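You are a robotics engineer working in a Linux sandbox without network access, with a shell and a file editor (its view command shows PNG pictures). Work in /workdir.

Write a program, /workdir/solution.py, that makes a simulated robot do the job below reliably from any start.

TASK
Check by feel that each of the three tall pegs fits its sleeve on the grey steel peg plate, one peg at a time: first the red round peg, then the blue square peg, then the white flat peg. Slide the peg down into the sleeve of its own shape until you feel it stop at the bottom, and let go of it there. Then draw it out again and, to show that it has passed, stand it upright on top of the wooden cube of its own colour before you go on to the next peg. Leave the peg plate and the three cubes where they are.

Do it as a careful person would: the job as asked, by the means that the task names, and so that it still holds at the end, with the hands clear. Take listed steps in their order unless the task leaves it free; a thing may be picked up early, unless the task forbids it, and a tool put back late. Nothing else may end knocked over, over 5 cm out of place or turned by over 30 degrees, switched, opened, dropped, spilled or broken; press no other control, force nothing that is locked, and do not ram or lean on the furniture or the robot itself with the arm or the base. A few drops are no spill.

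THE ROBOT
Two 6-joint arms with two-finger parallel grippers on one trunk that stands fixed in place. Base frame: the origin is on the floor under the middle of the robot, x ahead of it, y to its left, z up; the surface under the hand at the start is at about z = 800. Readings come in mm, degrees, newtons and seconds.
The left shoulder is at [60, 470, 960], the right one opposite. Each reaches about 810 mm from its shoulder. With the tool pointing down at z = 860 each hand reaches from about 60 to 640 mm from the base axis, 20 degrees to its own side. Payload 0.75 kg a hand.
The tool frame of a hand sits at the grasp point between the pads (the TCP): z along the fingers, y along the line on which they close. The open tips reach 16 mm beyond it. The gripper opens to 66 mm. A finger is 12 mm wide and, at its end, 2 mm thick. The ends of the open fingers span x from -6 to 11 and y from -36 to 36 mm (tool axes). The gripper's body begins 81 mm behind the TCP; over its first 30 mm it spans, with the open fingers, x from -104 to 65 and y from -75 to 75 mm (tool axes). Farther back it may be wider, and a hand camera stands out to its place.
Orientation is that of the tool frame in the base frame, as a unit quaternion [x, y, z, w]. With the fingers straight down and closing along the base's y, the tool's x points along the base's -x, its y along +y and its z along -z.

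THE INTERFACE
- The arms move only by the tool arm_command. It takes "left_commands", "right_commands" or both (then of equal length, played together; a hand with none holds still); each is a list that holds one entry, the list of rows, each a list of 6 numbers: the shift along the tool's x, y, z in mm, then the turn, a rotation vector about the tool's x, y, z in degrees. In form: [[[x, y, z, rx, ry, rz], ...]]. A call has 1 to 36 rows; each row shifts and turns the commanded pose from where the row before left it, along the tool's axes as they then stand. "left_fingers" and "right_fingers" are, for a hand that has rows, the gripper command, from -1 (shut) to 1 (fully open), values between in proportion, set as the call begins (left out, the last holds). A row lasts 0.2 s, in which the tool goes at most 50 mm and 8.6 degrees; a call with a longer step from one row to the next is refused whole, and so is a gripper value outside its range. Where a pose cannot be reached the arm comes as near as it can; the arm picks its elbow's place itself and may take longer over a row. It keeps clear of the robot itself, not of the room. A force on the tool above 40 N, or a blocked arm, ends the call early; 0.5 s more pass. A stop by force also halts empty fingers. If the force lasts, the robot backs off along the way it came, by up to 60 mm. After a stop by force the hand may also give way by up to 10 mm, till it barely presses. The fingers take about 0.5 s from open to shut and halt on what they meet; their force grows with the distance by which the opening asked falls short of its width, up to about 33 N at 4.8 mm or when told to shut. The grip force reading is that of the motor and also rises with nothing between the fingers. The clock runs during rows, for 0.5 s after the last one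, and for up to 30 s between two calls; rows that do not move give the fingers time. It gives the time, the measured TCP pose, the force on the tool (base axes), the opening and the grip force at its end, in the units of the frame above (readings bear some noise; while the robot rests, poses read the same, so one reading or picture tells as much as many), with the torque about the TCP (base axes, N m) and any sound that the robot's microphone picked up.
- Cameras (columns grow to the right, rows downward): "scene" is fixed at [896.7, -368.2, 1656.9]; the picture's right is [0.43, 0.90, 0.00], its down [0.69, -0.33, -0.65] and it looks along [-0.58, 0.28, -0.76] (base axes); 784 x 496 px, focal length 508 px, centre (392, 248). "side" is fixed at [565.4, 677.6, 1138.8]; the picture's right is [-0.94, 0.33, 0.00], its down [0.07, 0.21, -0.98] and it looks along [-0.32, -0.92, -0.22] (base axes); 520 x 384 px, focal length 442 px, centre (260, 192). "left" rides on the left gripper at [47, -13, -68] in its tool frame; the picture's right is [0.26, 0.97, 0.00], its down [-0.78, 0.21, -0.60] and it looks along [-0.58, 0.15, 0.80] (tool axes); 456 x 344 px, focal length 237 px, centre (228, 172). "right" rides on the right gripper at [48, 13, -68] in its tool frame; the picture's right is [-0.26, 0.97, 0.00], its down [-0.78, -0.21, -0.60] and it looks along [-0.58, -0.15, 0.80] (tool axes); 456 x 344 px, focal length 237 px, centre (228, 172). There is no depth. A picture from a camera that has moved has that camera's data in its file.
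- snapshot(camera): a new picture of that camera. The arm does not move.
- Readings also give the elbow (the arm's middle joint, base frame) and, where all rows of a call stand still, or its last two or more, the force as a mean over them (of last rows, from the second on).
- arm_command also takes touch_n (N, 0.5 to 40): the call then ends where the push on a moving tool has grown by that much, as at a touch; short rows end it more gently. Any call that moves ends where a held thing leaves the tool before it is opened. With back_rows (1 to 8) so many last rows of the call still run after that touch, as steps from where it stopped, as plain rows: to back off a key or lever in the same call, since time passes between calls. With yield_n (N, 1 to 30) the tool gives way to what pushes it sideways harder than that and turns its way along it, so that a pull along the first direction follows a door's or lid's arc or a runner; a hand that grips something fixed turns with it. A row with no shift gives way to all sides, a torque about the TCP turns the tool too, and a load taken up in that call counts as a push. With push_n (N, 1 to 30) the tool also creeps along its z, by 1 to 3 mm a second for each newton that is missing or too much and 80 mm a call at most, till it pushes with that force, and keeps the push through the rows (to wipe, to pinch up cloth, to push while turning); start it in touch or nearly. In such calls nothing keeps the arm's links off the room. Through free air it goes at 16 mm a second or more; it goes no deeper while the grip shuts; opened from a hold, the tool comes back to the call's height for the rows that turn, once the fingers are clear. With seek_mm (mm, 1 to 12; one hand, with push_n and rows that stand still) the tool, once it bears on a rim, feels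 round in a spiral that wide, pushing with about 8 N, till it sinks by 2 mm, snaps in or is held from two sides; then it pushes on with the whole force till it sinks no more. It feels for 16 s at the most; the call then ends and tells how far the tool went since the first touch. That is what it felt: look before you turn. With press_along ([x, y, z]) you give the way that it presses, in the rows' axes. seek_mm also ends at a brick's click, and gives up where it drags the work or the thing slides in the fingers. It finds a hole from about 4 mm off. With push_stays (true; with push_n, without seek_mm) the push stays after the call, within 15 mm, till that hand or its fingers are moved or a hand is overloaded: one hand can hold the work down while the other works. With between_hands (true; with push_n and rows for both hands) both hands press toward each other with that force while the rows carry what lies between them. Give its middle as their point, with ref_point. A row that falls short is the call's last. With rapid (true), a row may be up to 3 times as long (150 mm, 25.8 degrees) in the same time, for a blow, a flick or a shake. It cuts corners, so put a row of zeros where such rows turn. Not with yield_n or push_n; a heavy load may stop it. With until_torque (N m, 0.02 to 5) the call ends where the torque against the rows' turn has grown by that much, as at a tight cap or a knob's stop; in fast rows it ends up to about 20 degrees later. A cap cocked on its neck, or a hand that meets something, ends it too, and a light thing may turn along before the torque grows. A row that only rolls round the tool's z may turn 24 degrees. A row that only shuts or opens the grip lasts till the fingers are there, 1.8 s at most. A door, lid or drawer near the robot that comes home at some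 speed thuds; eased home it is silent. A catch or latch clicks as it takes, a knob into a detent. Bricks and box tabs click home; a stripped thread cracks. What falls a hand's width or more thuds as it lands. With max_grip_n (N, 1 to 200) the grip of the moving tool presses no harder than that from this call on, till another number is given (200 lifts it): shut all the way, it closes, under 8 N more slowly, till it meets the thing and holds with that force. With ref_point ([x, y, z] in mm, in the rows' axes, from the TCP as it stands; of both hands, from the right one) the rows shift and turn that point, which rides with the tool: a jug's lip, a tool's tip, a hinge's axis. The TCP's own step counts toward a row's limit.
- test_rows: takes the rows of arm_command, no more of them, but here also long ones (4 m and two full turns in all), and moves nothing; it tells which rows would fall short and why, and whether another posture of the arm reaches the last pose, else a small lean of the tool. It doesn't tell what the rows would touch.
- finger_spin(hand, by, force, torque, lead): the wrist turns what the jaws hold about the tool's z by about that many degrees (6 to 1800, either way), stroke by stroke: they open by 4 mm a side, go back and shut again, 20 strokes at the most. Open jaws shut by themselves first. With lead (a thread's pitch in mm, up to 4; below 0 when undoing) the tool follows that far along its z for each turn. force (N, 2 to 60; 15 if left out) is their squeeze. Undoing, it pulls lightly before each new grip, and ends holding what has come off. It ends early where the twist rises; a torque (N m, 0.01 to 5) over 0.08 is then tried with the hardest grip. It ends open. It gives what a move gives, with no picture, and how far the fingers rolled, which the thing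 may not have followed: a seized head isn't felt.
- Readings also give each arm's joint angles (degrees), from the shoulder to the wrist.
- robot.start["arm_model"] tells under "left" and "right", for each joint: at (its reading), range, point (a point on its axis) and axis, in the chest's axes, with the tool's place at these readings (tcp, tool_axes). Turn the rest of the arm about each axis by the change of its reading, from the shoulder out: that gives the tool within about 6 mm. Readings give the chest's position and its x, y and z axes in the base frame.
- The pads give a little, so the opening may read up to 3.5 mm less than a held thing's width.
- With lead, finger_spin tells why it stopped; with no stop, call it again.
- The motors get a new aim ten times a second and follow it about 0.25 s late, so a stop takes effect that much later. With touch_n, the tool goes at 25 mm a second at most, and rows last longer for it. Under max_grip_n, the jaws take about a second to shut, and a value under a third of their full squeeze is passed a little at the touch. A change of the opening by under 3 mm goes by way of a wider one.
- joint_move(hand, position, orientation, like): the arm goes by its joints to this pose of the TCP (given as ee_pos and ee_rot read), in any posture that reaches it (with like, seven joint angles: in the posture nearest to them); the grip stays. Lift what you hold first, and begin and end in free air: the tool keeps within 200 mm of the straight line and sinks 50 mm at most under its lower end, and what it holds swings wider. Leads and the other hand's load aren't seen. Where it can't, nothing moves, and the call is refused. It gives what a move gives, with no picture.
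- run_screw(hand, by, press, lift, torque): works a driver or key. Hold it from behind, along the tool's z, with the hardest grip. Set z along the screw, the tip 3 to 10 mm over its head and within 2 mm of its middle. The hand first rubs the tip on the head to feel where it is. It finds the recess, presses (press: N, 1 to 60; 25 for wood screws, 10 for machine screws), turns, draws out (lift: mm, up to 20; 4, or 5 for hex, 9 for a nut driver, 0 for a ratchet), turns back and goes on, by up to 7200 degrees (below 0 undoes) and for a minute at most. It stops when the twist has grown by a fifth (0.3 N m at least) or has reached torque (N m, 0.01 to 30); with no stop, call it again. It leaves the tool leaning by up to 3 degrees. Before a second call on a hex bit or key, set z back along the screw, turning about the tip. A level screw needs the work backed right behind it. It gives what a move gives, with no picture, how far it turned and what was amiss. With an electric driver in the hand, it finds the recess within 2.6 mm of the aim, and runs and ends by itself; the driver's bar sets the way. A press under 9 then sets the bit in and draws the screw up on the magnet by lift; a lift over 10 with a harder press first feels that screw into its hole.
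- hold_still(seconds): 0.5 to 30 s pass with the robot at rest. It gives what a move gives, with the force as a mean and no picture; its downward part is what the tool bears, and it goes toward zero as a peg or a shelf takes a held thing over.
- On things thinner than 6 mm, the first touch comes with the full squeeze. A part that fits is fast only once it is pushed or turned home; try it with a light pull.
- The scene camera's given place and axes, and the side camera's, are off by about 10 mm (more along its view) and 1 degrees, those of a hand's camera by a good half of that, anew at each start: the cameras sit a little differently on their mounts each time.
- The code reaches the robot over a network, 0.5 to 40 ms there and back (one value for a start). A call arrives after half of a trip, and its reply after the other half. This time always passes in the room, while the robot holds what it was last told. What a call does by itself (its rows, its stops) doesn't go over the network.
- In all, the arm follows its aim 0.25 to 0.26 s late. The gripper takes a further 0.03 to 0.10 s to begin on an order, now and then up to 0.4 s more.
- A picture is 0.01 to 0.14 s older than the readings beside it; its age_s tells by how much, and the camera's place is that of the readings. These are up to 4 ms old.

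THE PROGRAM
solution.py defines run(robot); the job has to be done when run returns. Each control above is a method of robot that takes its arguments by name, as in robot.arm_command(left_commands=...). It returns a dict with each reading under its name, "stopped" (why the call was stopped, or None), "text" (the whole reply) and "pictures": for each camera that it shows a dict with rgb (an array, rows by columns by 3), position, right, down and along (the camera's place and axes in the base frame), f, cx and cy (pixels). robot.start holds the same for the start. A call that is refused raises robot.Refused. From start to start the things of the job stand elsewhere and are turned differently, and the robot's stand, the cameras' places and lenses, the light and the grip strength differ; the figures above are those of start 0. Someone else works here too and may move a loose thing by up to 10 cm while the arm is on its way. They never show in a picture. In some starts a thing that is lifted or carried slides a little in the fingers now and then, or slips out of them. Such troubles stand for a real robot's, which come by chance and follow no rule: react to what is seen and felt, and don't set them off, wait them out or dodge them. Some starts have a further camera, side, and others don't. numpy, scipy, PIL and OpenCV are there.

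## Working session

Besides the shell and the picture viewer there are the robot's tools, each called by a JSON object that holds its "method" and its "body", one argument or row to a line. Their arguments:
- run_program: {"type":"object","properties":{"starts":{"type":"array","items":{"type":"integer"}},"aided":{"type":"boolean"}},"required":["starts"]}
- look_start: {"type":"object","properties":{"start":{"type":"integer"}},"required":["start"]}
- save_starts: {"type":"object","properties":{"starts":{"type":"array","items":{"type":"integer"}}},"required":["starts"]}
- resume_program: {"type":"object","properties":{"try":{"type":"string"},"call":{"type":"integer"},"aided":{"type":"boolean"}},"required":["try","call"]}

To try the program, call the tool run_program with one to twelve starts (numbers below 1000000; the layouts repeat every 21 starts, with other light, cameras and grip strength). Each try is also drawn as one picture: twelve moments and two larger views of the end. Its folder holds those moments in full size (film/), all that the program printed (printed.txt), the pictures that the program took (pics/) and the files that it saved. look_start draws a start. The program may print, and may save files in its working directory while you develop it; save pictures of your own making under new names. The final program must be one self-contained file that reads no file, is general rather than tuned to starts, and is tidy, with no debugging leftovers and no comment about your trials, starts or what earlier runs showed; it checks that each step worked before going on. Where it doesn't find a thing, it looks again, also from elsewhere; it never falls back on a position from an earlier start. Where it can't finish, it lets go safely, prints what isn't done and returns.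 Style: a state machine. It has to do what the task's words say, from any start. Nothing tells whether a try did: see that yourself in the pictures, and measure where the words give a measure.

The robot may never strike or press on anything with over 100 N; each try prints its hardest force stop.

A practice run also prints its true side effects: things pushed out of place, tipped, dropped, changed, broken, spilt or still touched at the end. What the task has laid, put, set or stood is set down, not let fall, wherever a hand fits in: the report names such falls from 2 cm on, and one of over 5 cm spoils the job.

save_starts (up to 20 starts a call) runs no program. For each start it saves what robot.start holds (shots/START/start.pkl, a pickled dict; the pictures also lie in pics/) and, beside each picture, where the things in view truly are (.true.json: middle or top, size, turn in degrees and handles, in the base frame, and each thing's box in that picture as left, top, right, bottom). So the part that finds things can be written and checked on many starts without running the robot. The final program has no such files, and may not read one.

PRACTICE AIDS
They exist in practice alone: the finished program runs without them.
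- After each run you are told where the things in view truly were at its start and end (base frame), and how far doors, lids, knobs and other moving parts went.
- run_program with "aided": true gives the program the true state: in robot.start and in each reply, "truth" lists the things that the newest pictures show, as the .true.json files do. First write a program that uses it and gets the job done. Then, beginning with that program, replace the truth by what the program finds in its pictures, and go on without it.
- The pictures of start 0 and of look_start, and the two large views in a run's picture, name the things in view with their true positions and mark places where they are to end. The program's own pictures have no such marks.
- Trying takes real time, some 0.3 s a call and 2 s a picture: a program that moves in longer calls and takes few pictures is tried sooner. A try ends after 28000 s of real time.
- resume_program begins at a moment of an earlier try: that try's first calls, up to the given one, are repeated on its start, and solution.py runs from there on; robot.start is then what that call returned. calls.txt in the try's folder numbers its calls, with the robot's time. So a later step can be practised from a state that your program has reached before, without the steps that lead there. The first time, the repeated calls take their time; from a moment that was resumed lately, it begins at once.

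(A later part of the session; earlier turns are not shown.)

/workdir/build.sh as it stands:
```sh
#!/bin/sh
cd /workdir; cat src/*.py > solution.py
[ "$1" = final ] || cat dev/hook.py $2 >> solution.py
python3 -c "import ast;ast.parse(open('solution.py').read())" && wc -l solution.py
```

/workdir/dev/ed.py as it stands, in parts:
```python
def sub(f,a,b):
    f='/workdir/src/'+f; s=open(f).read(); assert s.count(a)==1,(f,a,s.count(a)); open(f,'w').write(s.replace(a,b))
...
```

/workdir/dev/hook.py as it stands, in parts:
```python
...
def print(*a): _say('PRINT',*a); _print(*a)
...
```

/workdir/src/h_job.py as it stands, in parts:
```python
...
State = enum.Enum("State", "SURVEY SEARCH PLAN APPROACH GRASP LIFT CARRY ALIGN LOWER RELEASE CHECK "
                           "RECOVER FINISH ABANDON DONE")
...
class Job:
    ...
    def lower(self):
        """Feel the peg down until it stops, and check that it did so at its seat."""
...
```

```bash
cd /workdir && cat src/f_arm.py src/g_plan.py
```

```text
# ---------------------------------------------------------------------------- moving an arm

# How far each joint's command has to run ahead of it when it turns backward and forward.
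LEADS = np.array([[-0.15, -1.7, -0.4, -0.15, -0.2, -0.2], [0.1, 0.5, 0.4, 0.15, 0.2, 0.15]])
LEAD_GAINS = np.array([1.5, 2.5, 0.6, 0.5, 0.5, 0.5])   # how fast a lead swings over, per degree of travel
FULLY_OPEN = 66.0
ROWS_PER_CALL = 36


class Setback(Exception):
    """A move did not go as planned."""


def paced(hand, path, speed):
    """The path of joint angles cut into rows of at most `speed` mm, eased at both ends."""
    tools = [tool_pose(hand, joints) for joints in path]
    marks = np.cumsum([0] + [gap(one, other, 4.5) + 1e-6 for one, other in itertools.pairwise(tools)])
    count = int(marks[-1] / speed + min(2, marks[-1] / 4)) + 1
    strides = np.minimum(np.minimum(np.arange(count), np.arange(count)[::-1]) + 1, 3)
    ticks = np.cumsum(strides) / strides.sum() * marks[-1]
    return np.transpose([np.interp(ticks, marks, angles) for angles in np.transpose(path)])


class Arm:
    """Brings one hand to true poses, leading each joint by what its friction takes."""

    def __init__(self, robot, world, hand):
        self.robot, self.world, self.hand = robot, world, hand
        self.aim = self.joints
        self.leads = LEADS.copy()

    @property
    def joints(self):
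        return self.world.joints[self.hand]

    @property
    def tool(self):
        return self.world.tool(self.hand)

    @property
    def opening(self):
        return self.world.openings[self.hand]

    def send(self, aims, **options):
        """Command these joint angles, one set a row. Returns why the robot stopped early, or None."""
        steps = [self.aim]
        for aim in aims:
            parts = int(gap(tool_pose(self.hand, steps[-1]), tool_pose(self.hand, aim), 5.8) / 46) + 1
            steps += list(np.linspace(steps[-1], aim, parts + 1)[1:])
        for batch in np.array_split(steps[1:], -(-(len(steps) - 1) // ROWS_PER_CALL)):
            tools = [tool_pose(self.hand, joints) for joints in (self.aim, *batch)]
            rows = [to_twist(inv(one) @ other).round(5).tolist() for one, other in itertools.pairwise(tools)]
            reply = self.robot.arm_command(**{f"{self.hand}_commands": [rows]}, **options)
            self.world.take_readings(reply)
            if reply["stopped"] or "out of reach" in reply["text"]:
                self.aim = self.joints
                return reply["stopped"] or "out of reach"
            self.aim = batch[-1]
        return None

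    def follow(self, path, speed, free=True, **options):
        """Go along a path of joint readings. In free air the leads are learnt from where it ends."""
        start = self.joints
        rows = paced(self.hand, [start, *path], speed)
        lead, aims = self.aim - start, []
        ahead = rows[np.minimum(np.arange(len(rows)) + 2, len(rows) - 1)]
        for row, change in zip(rows, np.diff([start, *ahead], axis=0)):
            lead = (lead + LEAD_GAINS * change).clip(*self.leads)
            aims.append(row + lead)
        stop = self.send(aims + aims[-1:] * 2, **options)
        if free and stop:
            raise Setback(stop)
        if free:
            driven = abs(self.leads - lead) < 0.05
            self.leads += (rows[-1] - self.joints).clip(-0.7, 0.7) * (0.1 * driven + 0.15 * driven.any(0))
            self.leads = self.leads.clip(LEADS - 0.9, LEADS + 0.9)
            self.leads.sort(axis=0)
        return stop

    def slide(self, tool, speed=12.0, **options):
        """Go to a pose in a straight line."""
        return self.follow([self.world.readings_for(self.hand, step) for step in line(self.tool, tool)],
                           speed, **options)

    def settle(self, tool, within):
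        for _ in range(4):
            if gap(self.tool, tool) > within:
                self.slide(tool)

    def set_opening(self, opening):
        order = float(np.clip(2 * opening / FULLY_OPEN - 1, -1, 1))
        self.send([self.aim] * 5, **{f"{self.hand}_fingers": order})


# ---------------------------------------------------------------------------- planning

# For each joint: its lowest angle, the ends of its easy range, its highest angle, the cost at the limit.
JOINT_RANGES = np.array([(-110, -90, 90, 110, 1.5), (-60, -30, 52, 67, 3), (31, 74, 140, 160, 12),
                         (-150, -50, 50, 150, 2), (20, 44, 108, 122, 3), (-168, -90, 90, 168, 1.5)]).T
STRETCHED = 45.0   # below this elbow angle the joints' friction reads nearly as a force that stops the arm
PALM = (box(169, 150, -140, -81, -19.5), box(35, 60, -81, -60, 47.5), box(80, 80, -220, -140))
PAD = np.array([3.0, 0.0, 4.0])   # the point of the tool that is put on a peg's axis
PLATFORM_EDGE, PLATFORM_TOP = 182.0, 836.0   # the robot's own stand
NEAREST_SPOT = 300.0                         # a loose peg is kept at least this far ahead, off the table's edge
STAND_OFF = 60.0
CARRYING_HEIGHT = PEG_LENGTH + 23
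ABOVE_ALL = CUBE_SIDE + PEG_LENGTH + 18

# The choices in taking a peg, each with its cost.
GRIP_HEIGHTS = {8: 0.0, 19: 1.2, -4: 3.0, 28: 3.0}   # above the peg's middle
GRIP_SIDES = {0: 0.0, 90: 1.5}                       # the flat peg held by its edges hides much from the camera
SKEWS = {0: 0.0, -22: 3.0, 22: 3.0}                  # by which the closing fingers turn a loose peg
MARGINS = {28: 0.0, 11: 2.5}                         # of the opening over the peg's width
RELAY_COST = 3.0

# twin: a pose in the peg's frame; grip: the tool's pose in the twin's frame; span: what the fingers must pass
Hold = collections.namedtuple("Hold", "cost hand twin grip span")
# seat: the peg's pose on the base, or on the table if that is None
Plan = collections.namedtuple("Plan", "cost hold base seat", defaults=(np.inf, None, None, None))


def cheapest(*options):
    return min(options, key=lambda option: option[0])


def strain(joints):
    low, easy_low, easy_high, high, cost = JOINT_RANGES
    excess = np.maximum((easy_low - joints) / (easy_low - low), (joints - easy_high) / (high - easy_high)).clip(0)
    return cost @ excess ** 3 if excess.max() <= 1 else np.inf


@functools.cache
def hand_points(opening):
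    return np.vstack([solid.skin for solid in (*jaws(opening).solids, *jaws(opening).screens, *PALM)])


def width_in(peg, grip):
    return SECTIONS[peg][int(abs(grip[1, 1]) > 0.7)]


def crowding(world, peg, hand, tool, span):
    """The cost of the lack of room for an open hand that comes to this pose, and the best opening for it."""
    misreading = tool[0, 3] - tool_pose(hand, world.readings_for(hand, tool))[0, 3]
    edge = PLATFORM_EDGE + max(0.0, misreading)   # the robot keeps off its stand by its own readings
    best = np.inf, min(span + min(MARGINS), FULLY_OPEN)
    for margin, cost in MARGINS.items():
        opening = min(span + margin, FULLY_OPEN)
        points = hand_points(opening)
        for part, ample in ((points[:, 2] <= -20, 20), (points[:, 2] > -20, 6)):
            if cost < best[0]:
                cloud = np.vstack([carry(backed(tool, distance), points[part]) for distance in (0, 30, 60)])
                room = min(world.room(cloud, [peg]), (cloud[:, ::2] - (edge, PLATFORM_TOP)).max(1).min(),
                           cloud[:, 2].min() - TABLE_Z if ample > 6 else np.inf)
                cost += 8 * max(0.0, 1 - room / ample) ** 2 if room > ample / 6 else np.inf
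        best = cheapest(best, (cost, opening))
    return best


def twins(peg, place):
    """The turns that map a peg onto itself and leave it fit to be gripped across its y or x."""
    period = SHAPES[peg].period
    if lean_of(place) < 30:
        return [pose(axes=turn(z=yaw)) for yaw in np.arange(0, 360, period or 15)]
    first = 0 if period else np.degrees(np.arctan2(place[2, 1], place[2, 0]))
    return [pose(axes=turn(z=first + yaw) @ turn(x=flip))
            for yaw in np.arange(0, 360, period or 180) for flip in (0, 180)]


class Planner:
    """Chooses the hand, the grip and the seat for taking a peg somewhere."""

    def __init__(self, world, peg):
        self.world, self.peg = world, peg
        self.efforts = {}

    def effort(self, hand, tool, span):
        """The cost of taking or leaving the peg with the tool at this pose: strain on the arm and lack of room."""
        key = hand, span, (tool.round(2) + 0.0).tobytes()
        if key not in self.efforts:
            cost = 0.0 if norm(wrist_of(hand, tool)) < UPPER_ARM + FOREARM else np.inf
            for stop in (tool, raised(tool, 45), backed(tool, STAND_OFF)):
                cost += strain(self.world.readings_for(hand, stop)) / 3 if cost < np.inf else 0
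            if cost < np.inf:
                cost += crowding(self.world, self.peg, hand, tool, span)[0]
                cost += 2 * sum(gap(tool, other) < 12 for other in self.world.setbacks)
            self.efforts[key] = cost
        return self.efforts[key]

    def holds(self, place, limit, tilt_step=7.5):
        """The ways to take the peg where it rests, by choices that cost less than the limit."""
        period = SHAPES[self.peg].period
        loose = (period or lean_of(place) > 30) and not self.world.stands_on(self.peg, "plate")
        turns = list(itertools.product(twins(self.peg, place), SKEWS if loose else (0,)))
        found = []
        for hand, side, height, tilt in itertools.product(
                SIDES, GRIP_SIDES if period == 180 else (0,), GRIP_HEIGHTS, np.arange(-60, 91, tilt_step)):
            grip = pose((0, 0, height), hand_axes(side, tilt)) @ pose(-PAD)
            options = []
            for twin, skew in turns:
                twin = twin @ pose((0, 0, height), turn(*skew * (place @ twin)[2, :3])) @ pose((0, 0, -height))
                tool, cost = place @ twin @ grip, GRIP_HEIGHTS[height] + SKEWS[skew]
                if cost < limit and tool[2, 2] < -0.45 and abs(tool[2, 1]) < 0.72:
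                    span = width_in(self.peg, grip) + abs(skew) / 2
                    tips = rectangle(10, span + max(MARGINS), FINGER_SECTIONS[0][0], FINGER_SECTIONS[0][1])
                    lack = max(0.0, TABLE_Z + 3 - carry(tool, tips)[:, 2].min()) / -tool[2, 2]
                    cost += GRIP_SIDES[side] + self.effort(hand, backed(tool, lack), span) if lack < 16 else np.inf
                    options.append(Hold(cost, hand, twin, backed(grip, lack), span))
            found += [cheapest(*options)] if options else []
        return sorted((hold for hold in found if hold.cost < np.inf), key=lambda hold: hold.cost)

    def direct(self, holds, base, options):
        """The best plan that takes the peg to one of these seats in one go."""
        frame = self.world.place(base) if base else np.eye(4)
        best = Plan()
        for hold in holds:
            tilt = np.degrees(np.arctan2(-hold.grip[2, 0], -hold.grip[2, 2]))
            cost = hold.cost + ((tilt - 5) / (20 if base == "plate" else 35)) ** 2
            for seat in options if cost < best.cost else ():
                effort = self.effort(hold.hand, frame @ seat @ hold.grip, width_in(self.peg, hold.grip))
                best = cheapest(best, Plan(cost + effort, hold, base, seat))
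        return best

    def free_spots(self):
        """Places on the table around the plate with room for the peg and the fingers, best for both hands first."""
        middle = self.world.place("plate")[:3, 3]
        grid = [np.array([max(NEAREST_SPOT, middle[0] - 80) + x, middle[1] + y, 0])
                for x in range(0, 251, 50) for y in range(-300, 301, 50)]
        spots = []
        for spot in sorted(grid, key=lambda spot: max(norm(spot - shoulder) for shoulder in SHOULDERS.values())):
            apart = len(spots) < 4 or min(norm(spot - other) for other in spots) > 90
            if apart and self.world.room([spot + (0, 0, TABLE_Z + 8)], [self.peg]) > 55:
                spots.append(spot)
        return spots

    def relay(self, holds, rests, onward):
        """The best plan that sets the peg down on the table; `onward` tells the cost of going on from a place."""
        best = Plan()
        for index, spot in enumerate(self.free_spots):
            for place in (pose(spot) @ rest for rest in rests if index < 5 or best.cost > index + 5):
                plan = self.direct(holds, None, [place @ twin for twin in twins(self.peg, place)])
                if plan.cost + RELAY_COST < best.cost:
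                    best = cheapest(best, plan._replace(cost=plan.cost + RELAY_COST + onward(place)))
        return best

    def plan(self, base):
        """A plan toward the base, or just onto the table if that is None. None if there is no way."""
        peg, standing = self.peg, upright_rests(self.peg)

        def to_base(place):
            return self.direct(self.holds(place, 2, 15), base, seats(peg, base)).cost if base else 0.0

        def to_foot(place):
            options = [pose(place[:3, 3] * (1, 1, 0)) @ rest @ twin for rest in standing for twin in twins(peg, rest)]
            return RELAY_COST + self.direct(self.holds(place, 2)[:8], None, options).cost if base else 0.0

        place, hand, best = self.world.place(peg), self.world.holders.get(peg), Plan()
        for limit in (2, 5, 7) if hand is None else (0,):
            if best.cost > limit + 1:
                grip = hand and inv(place) @ self.world.tool(hand)
                holds = [Hold(0.0, hand, np.eye(4), grip, width_in(peg, grip))] if hand else self.holds(place, limit)
                best = cheapest(best, self.direct(holds, base, seats(peg, base) if base else ()))
                if holds and best.cost > RELAY_COST + 2:
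                    best = cheapest(best, self.relay(holds, standing[::2], to_base))
        if holds and best.cost > 20:
            best = cheapest(best, self.relay(holds[:8], lying_rests(peg)[::3], to_foot))
        return best if best.cost < np.inf else None


def moving_points(world, hand, sag=0.0):
    """Points on a hand and on what it holds, in the tool frame; that may have slid down by `sag`."""
    held = [carry(inv(world.tool(hand)) @ raised(world.place(name), -drop), SHAPES[name].solids[0].skin)
            for name, holder in world.holders.items() if holder == hand for drop in {0.0, sag}]
    return np.vstack([hand_points(round(world.openings[hand])), *held])


def within_reach(world, hand, tool):
    """The pose, drawn in toward the shoulder as far as the elbow needs."""
    inward = pose(-3 * unit(wrist_of(hand, tool) * (1, 1, 0)))
    for _ in range(60):
        if world.readings_for(hand, tool)[2] < STRETCHED:
            tool = inward @ tool
    return tool


def aloft(world, hand, tool, height):
    """The pose, raised until the hand and its load are this high above the table."""
    lowest = carry(tool, moving_points(world, hand))[:, 2].min()
    return within_reach(world, hand, raised(tool, max(0.0, TABLE_Z + height - lowest)))


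def clear_at(world, hand, tools):
    """Whether the hand and its load pass above the things at these poses, even if the load slides down."""
    points, sagging = moving_points(world, hand), moving_points(world, hand, 30)
    return all(carry(tool, points)[:, 2].min() > TABLE_Z + 90 and world.room(carry(tool, points)) > 15
               and world.room(carry(tool, sagging)) > 5 for tool in tools)


def route(world, hand, goal):
    """Joint readings that lead up, across above all things and down to a pose. A load is kept low."""
    def readings(tools):
        return [world.readings_for(hand, tool).clip(JOINT_RANGES[0] - 2, JOINT_RANGES[3] + 2) for tool in tools]

    start = world.tool(hand)
    for height in np.arange(CARRYING_HEIGHT if hand in world.holders.values() else ABOVE_ALL, 210, 16):
        up, over = (aloft(world, hand, tool, height) for tool in (start, goal))
        across = np.linspace(*readings([up, over]), 24)
        if clear_at(world, hand, [world.tool(hand, joints) for joints in across]):
            break
    return [*readings(line(start, up)), *across, *readings(line(over, goal))]


def parking_pose(hand):
    """High up at the hand's own side, with its camera looking across the table."""
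    return pose((340, 340 * SIDES[hand], 1070), hand_axes(-55 * SIDES[hand], 0))


def lookout(world, hand, view, tool, name):
    """The pose itself if the hand's camera sees a thing from there, else one farther back but over the table."""
    back = unit(tool[:3, 0] * (1, 1, 0))
    best = -min(world.worth_from(view, hand, tool, name), 0.45), tool
    for height, distance, side in itertools.product((CARRYING_HEIGHT, ABOVE_ALL), range(0, 161, 40), (0, -50, 50)):
        shift = distance * back + side * tool[:3, 1]
        shift[0] = max(shift[0], min(0.0, NEAREST_SPOT - tool[0, 3]))
        option = aloft(world, hand, pose(shift) @ tool, height)
        cost = (norm(shift) + 3 * height - 250) / 1500 - min(world.worth_from(view, hand, option, name), 0.45)
        if cost < best[0] and strain(world.readings_for(hand, option)) < np.inf and clear_at(world, hand, [option]):
            best = cost, option
    return best[1]


def likeliest_hole(misses):
    """Where to aim beside a sleeve's believed axis, given the offsets at which the peg met the rim."""
    spots = np.mgrid[-12:13, -12:13].reshape(2, -1).T / 4
    odds = np.exp(-norm(spots, axis=1) ** 2 / 2)
    for miss in misses:
        odds *= 1 - 0.8 * np.exp(-(norm(spots - miss, axis=1) / CLEARANCE) ** 4)
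    return spots[np.argmax((norm(spots[:, None] - spots, axis=2) < CLEARANCE) @ odds)]


def viewpoints(world, point, distance):
    """Hands and poses from which their cameras see a point past the fingers, from several sides, easiest first."""
    found = []
    for hand, swing in itertools.product(SIDES, (0, -60, 60)):
        bearing = np.degrees(np.arctan2(*(point - SHOULDERS[hand])[1::-1]))
        best = (np.inf,)
        for tilt, side in itertools.product((-15, 0, 15, 30), (-0.4, 0.4) if hand in world.holders.values() else (0,)):
            sight = carry(world.mounts[hand], distance * unit(np.array([side, -0.3, 1])))
            wish = pose(point, hand_axes(bearing + swing, tilt)) @ pose(-sight)
            tool = aloft(world, hand, wish, ABOVE_ALL)
            shortfall = norm((tool - wish)[:2, 3])
            if shortfall < 90 and tool[0, 3] > 170 and -100 < tool[1, 3] * SIDES[hand] < 480:
                cost = strain(world.readings_for(hand, tool)) + 0.002 * abs(swing) + 0.02 * (abs(tilt) + shortfall)
                best = cheapest(best, (cost, hand, tool))
        found += [best] if best[0] < np.inf else []
    return [option[1:] for option in sorted(found, key=lambda option: option[0])[:4]]
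```

```bash
cd /workdir && cat src/h_job.py; cat dev/hook.py dev/drop.py dev/sum.sh
```

```text
# ---------------------------------------------------------------------------- the job

State = enum.Enum("State", "SURVEY SEARCH PLAN APPROACH GRASP LIFT CARRY ALIGN LOWER RELEASE CHECK "
                           "RECOVER FINISH ABANDON DONE")
CAMERAS = ("scene", *SIDES)
TRIES_PER_LEG = 40


class Job:
    """The state machine. The job is a list of legs, each of which takes a peg to a base;
    every state has a method of its name that does one step, checks it and names the next state."""

    def __init__(self, robot):
        self.robot = robot
        self.world = World(robot.start)
        self.arms = {hand: Arm(robot, self.world, hand) for hand in SIDES}
        self.views = {camera: View(robot.start["pictures"][camera]) for camera in CAMERAS}
        self.legs = [(peg, base) for peg in SLEEVES for base in ("plate", cube_of(peg))]
        self.tries = collections.Counter()
        self.chosen = None   # the plan in progress
        self.sought = None   # the thing that SEARCH looks for, or has just found
        self.misses = []     # the offsets at which the held peg met its sleeve's rim

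    def run(self):
        state = State.SURVEY
        while state is not State.DONE:
            try:
                state = getattr(self, state.name.lower())()
            except (Setback, self.robot.Refused) as trouble:
                print(f"{state.name.lower()}: {trouble}")
                state = State.DONE if state is State.ABANDON else State.RECOVER
        for peg, base in self.legs:
            print(f"Not done: the {peg} " + ("was not tried in its sleeve." if base == "plate" else f"is not on the {base}."))

    # ---- what the states share

    @property
    def peg(self):
        return self.legs[0][0]

    @property
    def arm(self):
        return self.arms[self.chosen.hold.hand]

    def seat(self):
        base = self.chosen.base
        return self.world.place(base) @ self.chosen.seat if base else self.chosen.seat

    def gripping_pose(self):
        return self.world.place(self.peg) @ self.chosen.hold.twin @ self.chosen.hold.grip

    def seating_pose(self, height=0.0):
        """The tool pose that holds the peg this far above its seat."""
        return raised(self.seat(), height) @ inv(self.world.place(self.peg)) @ self.arm.tool

    def hovering_pose(self):
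        return within_reach(self.world, self.arm.hand, self.seating_pose(self.depth() + 48))

    def depth(self):
        """How far the peg's seat lies below the rim."""
        return SLEEVE_TOP - SLEEVE_FLOOR if self.chosen.base == "plate" else 0.0

    def foot(self):
        """Where the peg's foot is, measured from its seat."""
        return carry(self.world.place(self.peg), (0, 0, -HALF)) - carry(self.seat(), (0, 0, -HALF))

    def look(self, cameras, *wanted):
        """Take pictures and review the known and the wanted things in them. Returns those that they show."""
        views = {camera: View(self.robot.snapshot(camera=camera)["pictures"][camera]) for camera in cameras}
        return {name for name in SHAPES if name in (*wanted, *self.world.anchors)
                and self.world.review(views, name, thorough=name == self.sought)}

    def glance(self):
        return self.look(("scene", self.arm.hand))

    def overview(self, *wanted):
        self.park(*SIDES)
        return self.look(CAMERAS, *wanted)

    def inspect(self, name, point, distance):
        """Look at a point with a hand's camera, each time from another side. Tells whether the thing was seen."""
        options = viewpoints(self.world, point, distance)
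        if not options:
            return name in self.overview(name)
        hand, tool = options[self.tries[name] % len(options)]
        self.tries[name] += 1
        self.park(*set(SIDES) - {hand})
        self.travel(self.arms[hand], tool)
        return name in self.look(("scene", hand), name)

    def confirm(self, name):
        """Look closely where a thing is believed to be, and forget that place unless it is seen."""
        if name in self.world.anchors and any(self.inspect(name, self.world.place(name)[:3, 3], 220) for _ in range(3)):
            return True
        self.world.forget(name)
        return False

    def miss(self, name):
        self.sought = name
        return State.SEARCH

    def outdated(self, planned, needed):
        """Whether things have moved so that the planned tool pose no longer serves."""
        points = carry(needed, hand_points(self.chosen.hold.span + min(MARGINS)))
        return gap(planned, needed) > 15 or self.world.room(points, [self.peg]) < 0

    def travel(self, arm, tool):
        if gap(arm.tool, tool) > 20:
            arm.follow(route(self.world, arm.hand, tool), 22.0 if self.world.holders else 30.0)

    def park(self, *hands):
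        for hand in sorted(hands, key=lambda hand: -SIDES[hand] * self.world.tool(hand)[1, 3]):
            self.travel(self.arms[hand], parking_pose(hand))

    def open_for(self, tool):
        self.arm.set_opening(crowding(self.world, self.peg, self.arm.hand, tool, self.chosen.hold.span)[1])

    def grips_peg(self):
        return -5 < self.arm.opening - width_in(self.peg, self.chosen.hold.grip) < 2.5

    def check_grip(self):
        if not self.grips_peg():
            raise Setback(f"the {self.peg} is not in the fingers")

    def feel_down(self, offset):
        """Lower the peg in short steps until it lags behind them, then take back the excess push.
        Returns where its foot met something, or None."""
        arm, trail, trim = self.arm, [(self.foot(), self.arm.aim)], np.zeros(2)
        target = self.foot()[2]
        lag = np.radians(0.6) * norm((arm.tool[:3, 3] - SHOULDERS[arm.hand])[:2])
        while target > -8 - lag:
            height, aim = self.foot()[2], arm.aim
            step = 2.0 if min(height, abs(height - self.depth() - 3)) < 7 or height > target + 3 else 4.0
            target -= step
            arm.slide(pose((*offset + trim, 0)) @ self.seating_pose(target), free=False)
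            self.check_grip()
            foot = self.foot()
            trail.append((foot, aim))
            if foot[2] > max(target + lag, height - 0.3 * step):
                touch, aim = next(entry for entry in trail if entry[0][2] < foot[2] + 0.8)
                arm.send([aim] * 2)
                return touch
            trim = (trim + 0.3 * (offset - foot[:2])).clip(-1.5, 1.5)
        return None

    # ---- the states

    def survey(self):
        for hand in SIDES:
            self.world.weigh({hand: self.views[hand]}, hand)
        self.overview(*SHAPES)
        return State.PLAN

    def search(self):
        """Look for a thing where it was last, then from the parking poses, then all over the table."""
        name, world = self.sought, self.world
        if self.confirm(name):
            return State.PLAN
        middle = world.place("plate")[1, 3] if "plate" in world.anchors else 0.0
        stops = [(*point[:2], 270) for other, point in world.letdowns if other == name][-1:] * 3
        stops += [(x, middle + y, 330) for y in (90, -90, 270, -270) for x in (290, 460, 630)] * 2
        if name in self.overview(name) and self.confirm(name):
            return State.PLAN
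        for x, y, distance in stops:
            if self.inspect(name, np.array([x, y, TABLE_Z]), distance) and self.confirm(name):
                return State.PLAN
        print(f"The {name} is nowhere to be seen.")
        return State.ABANDON

    def plan(self):
        if not self.legs:
            return State.FINISH
        self.tries[self.legs[0]] += 1
        if self.tries[self.legs[0]] > TRIES_PER_LEG:
            return State.ABANDON
        for name in ("plate", *self.legs[0]):
            if name not in self.world.anchors:
                return self.miss(name)
        plan = Planner(self.world, self.peg).plan(self.legs[0][1])
        if plan is None:
            print(f"No way is seen to take the {self.peg} to the {self.legs[0][1]}.")
            self.tries[self.legs[0]] += TRIES_PER_LEG // 5
            return self.miss(self.legs[0][1] if self.world.holders else self.peg)
        self.chosen = plan
        self.park(*set(SIDES) - {plan.hold.hand})
        return State.CARRY if self.world.holders else State.APPROACH

    def approach(self):
        """Bring the open fingers round the peg, correcting by sight on the way."""
        arm, planned = self.arm, self.gripping_pose()
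        self.open_for(planned)
        self.travel(arm, aloft(self.world, arm.hand, backed(planned, STAND_OFF), 85))
        for before, after in ((STAND_OFF, 8), (8, 0)):
            if self.peg not in self.glance() | {self.sought}:
                arm.slide(backed(arm.tool, STAND_OFF - before))
                return self.miss(self.peg)
            if self.outdated(planned, self.gripping_pose()):
                arm.slide(backed(arm.tool, STAND_OFF - before))
                return State.PLAN
            arm.settle(backed(self.gripping_pose(), before), 6.0)
            arm.slide(backed(self.gripping_pose(), after))
        arm.settle(self.gripping_pose(), 1.5)
        return State.GRASP

    def grasp(self):
        self.sought, self.misses = None, []
        self.arm.set_opening(0)
        self.check_grip()
        self.world.attach(self.peg, self.arm.hand, self.chosen.hold.twin)
        return State.LIFT

    def lift(self):
        """Draw the peg straight up until it is seen to be clear of where it was."""
        goal = self.world.place(self.peg)[2, 3] + 42
        for _ in range(3):
            rise = goal - self.world.place(self.peg)[2, 3]
            if rise > 9:
                self.arm.slide(raised(self.arm.tool, rise), 6.0)
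                self.check_grip()
                self.glance()
        return State.PLAN

    def carry(self):
        """Take the peg over its seat, and see on the way that the base is still there."""
        arm, base, planned = self.arm, self.chosen.base, self.seating_pose()
        if base:
            self.travel(arm, lookout(self.world, arm.hand, self.views[arm.hand], self.hovering_pose(), base))
            self.check_grip()
            if base not in self.glance() | {self.sought}:
                return self.miss(base)
            if self.outdated(planned, self.seating_pose()):
                return State.PLAN
        self.travel(arm, self.hovering_pose())
        return State.ALIGN

    def align(self):
        """Come down in steps, correcting by sight, until the peg hangs just above its place."""
        base, planned = self.chosen.base, self.seating_pose()
        for height in (20, 9):
            self.arm.slide(self.seating_pose(self.depth() + height), 6.0)
            self.check_grip()
            self.glance()
            if base in self.world.missing - {self.sought}:
                return self.miss(base)
            if self.outdated(planned, self.seating_pose()):
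                return State.PLAN
        self.arm.settle(self.seating_pose(max(self.foot()[2], self.depth() + 5)), 2.5)
        return State.LOWER

    def lower(self):
        """Feel the peg down until it stops, and check that it did so at its seat."""
        self.sought = None
        touch = self.feel_down(likeliest_hole(self.misses))
        if touch is not None and abs(touch[2]) < 5:
            return State.RELEASE
        print(f"The {self.peg} " + ("met nothing." if touch is None else f"stopped {touch[2]:.0f} mm above its seat."))
        if touch is not None and abs(touch[2] - self.depth()) < 4:
            self.misses.append(touch[:2])
        self.arm.slide(raised(self.arm.tool, self.depth() + 28 - self.foot()[2]), 6.0)
        return State.PLAN

    def release(self):
        """Open the fingers and back them away from the peg."""
        self.world.detach(self.peg, pose(self.foot() * (1, 1, 0)) @ self.seat())
        self.open_for(self.arm.tool)
        self.arm.slide(backed(self.arm.tool, STAND_OFF))
        return State.CHECK

    def check(self):
        if self.peg not in self.glance():
            self.confirm(self.peg)
        if self.chosen.base and self.world.stands_on(*self.legs[0]):
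            peg, base = self.legs.pop(0)
            print(f"The {peg} " + ("went down to the bottom of its sleeve." if base == "plate" else f"stands on the {base}."))
        return State.PLAN

    def recover(self):
        """Free the hand after a setback and take stock."""
        self.tries["recover"] += 1
        if self.tries["recover"] > TRIES_PER_LEG:
            return State.ABANDON
        if not (self.chosen and self.legs):
            return State.PLAN
        self.world.setbacks.append(self.arm.tool)
        if not (self.world.holders and self.grips_peg()):
            self.world.forget(self.peg)
            self.arm.set_opening(max(self.arm.opening, self.chosen.hold.span) + min(MARGINS))
        return State.PLAN

    def finish(self):
        """Take the hands away and see that all pegs still stand on their cubes."""
        for peg in sorted(set(SLEEVES) - self.overview()):
            self.confirm(peg)
        self.park(*SIDES)
        self.legs = [(peg, cube_of(peg)) for peg in SLEEVES if not self.world.stands_on(peg, cube_of(peg))]
        return State.PLAN if self.legs else State.DONE

    def abandon(self):
        """Set down whatever is held and take the hands away."""
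        if self.world.holders:
            place = self.world.place(self.peg)
            below = raised(place, TABLE_Z - carry(place, SHAPES[self.peg].solids[0].corners)[:, 2].min())
            self.chosen = Planner(self.world, self.peg).plan(None) or Plan(0.0, self.chosen.hold, None, below)
            self.travel(self.arm, self.hovering_pose())
            self.feel_down(np.zeros(2))
            self.release()
        self.park(*SIDES)
        return State.DONE


def run(robot):
    Job(robot).run()


# ======================================================================== DEV HOOK
import pickle as _pk, time as _tm, traceback as _tb
np.set_printoptions(precision=1, suppress=True, linewidth=220)
_TN={'peg plate':'plate','red round peg':'red peg','blue square peg':'blue peg','white flat peg':'white peg','red wooden block':'red cube','blue wooden block':'blue cube','white wooden block':'white cube'}
_LOG=[]; _LOOKS=[]; _TXT=[]; _TRUTH={}; _PICS={}; _MOVES=[]
def _say(*a): _TXT.append(' '.join(str(x) for x in a))
class _Rec:
    def __init__(s,r):
        s._r=r; s.start=r.start; s.Refused=r.Refused; _LOG.append(('start',{},r.start))
    def __getattr__(s,n):
        f=getattr(s._r,n)
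        def g(**k):
            r=f(**k); _LOG.append((n,k,r))
            for t in r.get('truth') or []:
                if t['name'] in _TN: _TRUTH[_TN[t['name']]]=t
            _PICS.update(r.get('pictures') or {})
            if n!='snapshot':
                extra=[l for l in r['text'].split('\n') if not l.startswith(('left_','right_','chest','clock')) and 'joints allow' not in l and 'stops so far' not in l]
                if extra or r.get('stopped'): _say('     !! call',len(_LOG)-1,r.get('stopped'),extra)
            return r
        return g
def _wrap_state(n):
    f=getattr(Job,n)
    def g(self):
        _say('== %s call %d cpu %.0f'%(n.upper(),len(_LOG)-1,_tm.process_time()),self.legs[:1])
        r=f(self)
        if n=='plan' and r in (State.APPROACH,State.CARRY):
            p=self.chosen; G=p.hold.grip
            _say('   plan',p.hold.hand,'tilt %.0f'%np.degrees(np.arctan2(-G[2,0],-G[2,2])),'w',width_in(self.peg,G),'base',p.base,'cost %.1f'%p.cost,'seat',self.seat()[:3,3])
        return r
    setattr(Job,n,g)
for _s in State:
    if _s is not State.DONE: _wrap_state(_s.name.lower())
_look=Job.look
def _look2(self,cameras,*wanted,**k):
    before=copy.deepcopy(vars(self.world)); _TRUTH.clear(); _PICS.clear(); _EV.clear(); t=_tm.process_time()
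    res=_look(self,cameras,*wanted,**k); w=self.world
    wanted=wanted or ([x for x in (self.chosen.base if w.holders else None,self.peg) if x] if self.legs else list(SLEEVES)); r=[n for n in wanted if n not in res]
    _LOOKS.append(dict(before=before,after=copy.deepcopy(vars(w)),pics=dict(_PICS),truth=dict(_TRUTH),wanted=wanted,call=len(_LOG)-1))
    o=[]; E=[w.place(n)[:3,3]-_TRUTH[n]['centre'] for n in _TRUTH if n in w.anchors and n!='plate']; m=np.median(E,0) if E else 0
    for n in SHAPES:
        if n in w.anchors and (n in wanted or n in _TRUTH):
            e=w.place(n)[:3,3]-_TRUTH[n]['centre']+[0,0,19*(n=='plate')]-m if n in _TRUTH else w.place(n)[:3,3]
            if n in wanted or norm(e)>4: o.append('%s %s %s'%(n,e,_EV.get(n,'')))
    _say('   look#%d'%(len(_LOOKS)-1),'%.0fs'%(_tm.process_time()-t),'MISSED %s'%r if r else '',('missing %s '%w.missing if w.missing else '')+' | '.join(o))
    return res
Job.look=_look2
_EV={}
_weigh=World.weigh
def _weigh2(self,views,name):
    r=_weigh(self,views,name); l=_EV.setdefault(name,[])
    if len(l)<3: l.append('%.2f/%.2f'%r)
    return r
World.weigh=_weigh2
_follow=Arm.follow
def _follow2(self,path,*a,**k):
    q0,a0,l0=self.joints,self.aim,self.leads.copy()
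    try: return _follow(self,path,*a,**k)
    finally:
        h=self.hand; G=tool_pose(h,path[-1]); M=tool_pose(h,self.joints); r=_LOG[-1][2]
        _MOVES.append(dict(hand=h,q0=q0,a0=a0,leads=l0,path=np.array(path),q=self.joints,aim=self.aim,k=k,call=len(_LOG)-1))
        _say('     %d %s to'%(len(_LOG)-1,h[0]),self.world.tool(h,path[-1])[:3,3],'err',M[:3,3]-G[:3,3],np.array2string(self.joints-path[-1],precision=2),'F',r.get(h+'_force'),'w',r.get(h+'_width'))
Arm.follow=_follow2
_print=print
def print(*a): _say('PRINT',*a); _print(*a)
_run=run
def run(robot):
    try: _run(_Rec(robot))
    except Exception: print(_tb.format_exc())
    finally:
        _say('end calls',len(_LOG),'cpu %.0f'%_tm.process_time())
        open('trace.txt','w').write('\n'.join(_TXT)+'\n'); _pk.dump(dict(log=_LOG,looks=_LOOKS,moves=_MOVES),open('log.pkl','wb'))
# ---- DEV ONLY: let go of each peg once somewhere on its way, to exercise the recovery
_follow3=Arm.follow; _DROP={}
_init=Job.__init__
def _init2(self,robot):
    _init(self,robot); _DROP['job']=self
    rng=_DROP['rng']=np.random.default_rng(int(abs(np.float64(robot.start['pictures']['scene']['rgb']).sum()))%99991)
    _DROP['legs']={(p,('plate',cube_of(p))[rng.integers(2)]):rng.choice([1,2,2,2,3,3]) for p in SLEEVES}
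Job.__init__=_init2
def _follow4(self,path,*a,**k):
    job=_DROP['job']; leg=job.legs[0] if job.legs else None
    if self.hand in self.world.holders.values() and leg in _DROP['legs']:
        _DROP['legs'][leg]-=1
        if _DROP['legs'][leg]<=0:
            del _DROP['legs'][leg]
            n=max(1,int(len(path)*_DROP['rng'].uniform(0.3 if len(path)>9 else 0.8,1.1)))
            _follow3(self,path[:n],*a,**k)
            print('DROP',leg,self.world.place(leg[0])[:3,3].round())
            self.set_opening(self.opening+8)
            raise Setback('injected')
    return _follow3(self,path,*a,**k)
Arm.follow=_follow4
#!/bin/sh
for r in "$@"; do echo "#### $r $(tail -1 $r/trace.txt)"; grep -h "PRINT\|!!\|MISSED" $r/trace.txt | grep -v "PRINT The .* \(went down\|stands on\)\|stops so far" | sed 's/\(MISSED [^]]*]\).*/\1/' | cut -c1-150 | head -${N:-8}; done
```

```bash
cd /workdir && export OMP_NUM_THREADS=1 && cat dev/ed.py && PYTHONPATH=dev python3 - <<'E'
from ed import *
sub('src/h_job.py','''            except (Setback, self.robot.Refused) as trouble:
                print(f"{state.name.lower()}: {trouble}")
''','''            except Exception as trouble:   # a setback, a refused call or a belief that no longer fits
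                print(f"{state.name.lower()}: {trouble!r}")
''')
E
cat >> dev/hook.py <<'E'
def _trace_errors(n):
    f=getattr(Job,n)
    def g(self):
        try: return f(self)
        except Setback: raise
        except Exception:
            print('EXC',_tb.format_exc()[-900:]); raise
    setattr(Job,n,g)
for _s in State:
    if _s is not State.DONE: _trace_errors(_s.name.lower())
E
./build.sh dev; grep -n "Exception" src/h_job.py
```

```text
def sub(f,a,b):
    f='/workdir/src/'+f; s=open(f).read(); assert s.count(a)==1,(f,a,s.count(a)); open(f,'w').write(s.replace(a,b))
def between(f,a,b,new):
    f='/workdir/src/'+f; s=open(f).read(); i=s.index(a); j=s.index(b,i); open(f,'w').write(s[:i]+new+s[j:])
1676 solution.pyTraceback (most recent call last):
  File "<stdin>", line 2, in <module>
  File "/workdir/dev/ed.py", line 2, in sub
    f='/workdir/src/'+f; s=open(f).read(); assert s.count(a)==1,(f,a,s.count(a)); open(f,'w').write(s.replace(a,b))
                           ~~~~^^^
FileNotFoundError: [Errno 2] No such file or directory: '/workdir/src/src/h_job.py'
```

```bash
cd /workdir && export OMP_NUM_THREADS=1 && PYTHONPATH=dev python3 - <<'E'
from ed import *
sub('h_job.py','''            except (Setback, self.robot.Refused) as trouble:
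                print(f"{state.name.lower()}: {trouble}")
''','''            except Exception as trouble:   # a setback, a refused call or a belief that no longer fits
                print(f"{state.name.lower()}: {trouble!r}")
''')
E
./build.sh dev; grep -n "Exception" src/h_job.py
```

```text
1676 solution.py
29:            except Exception as trouble:   # a setback, a refused call or a belief that no longer fits
```

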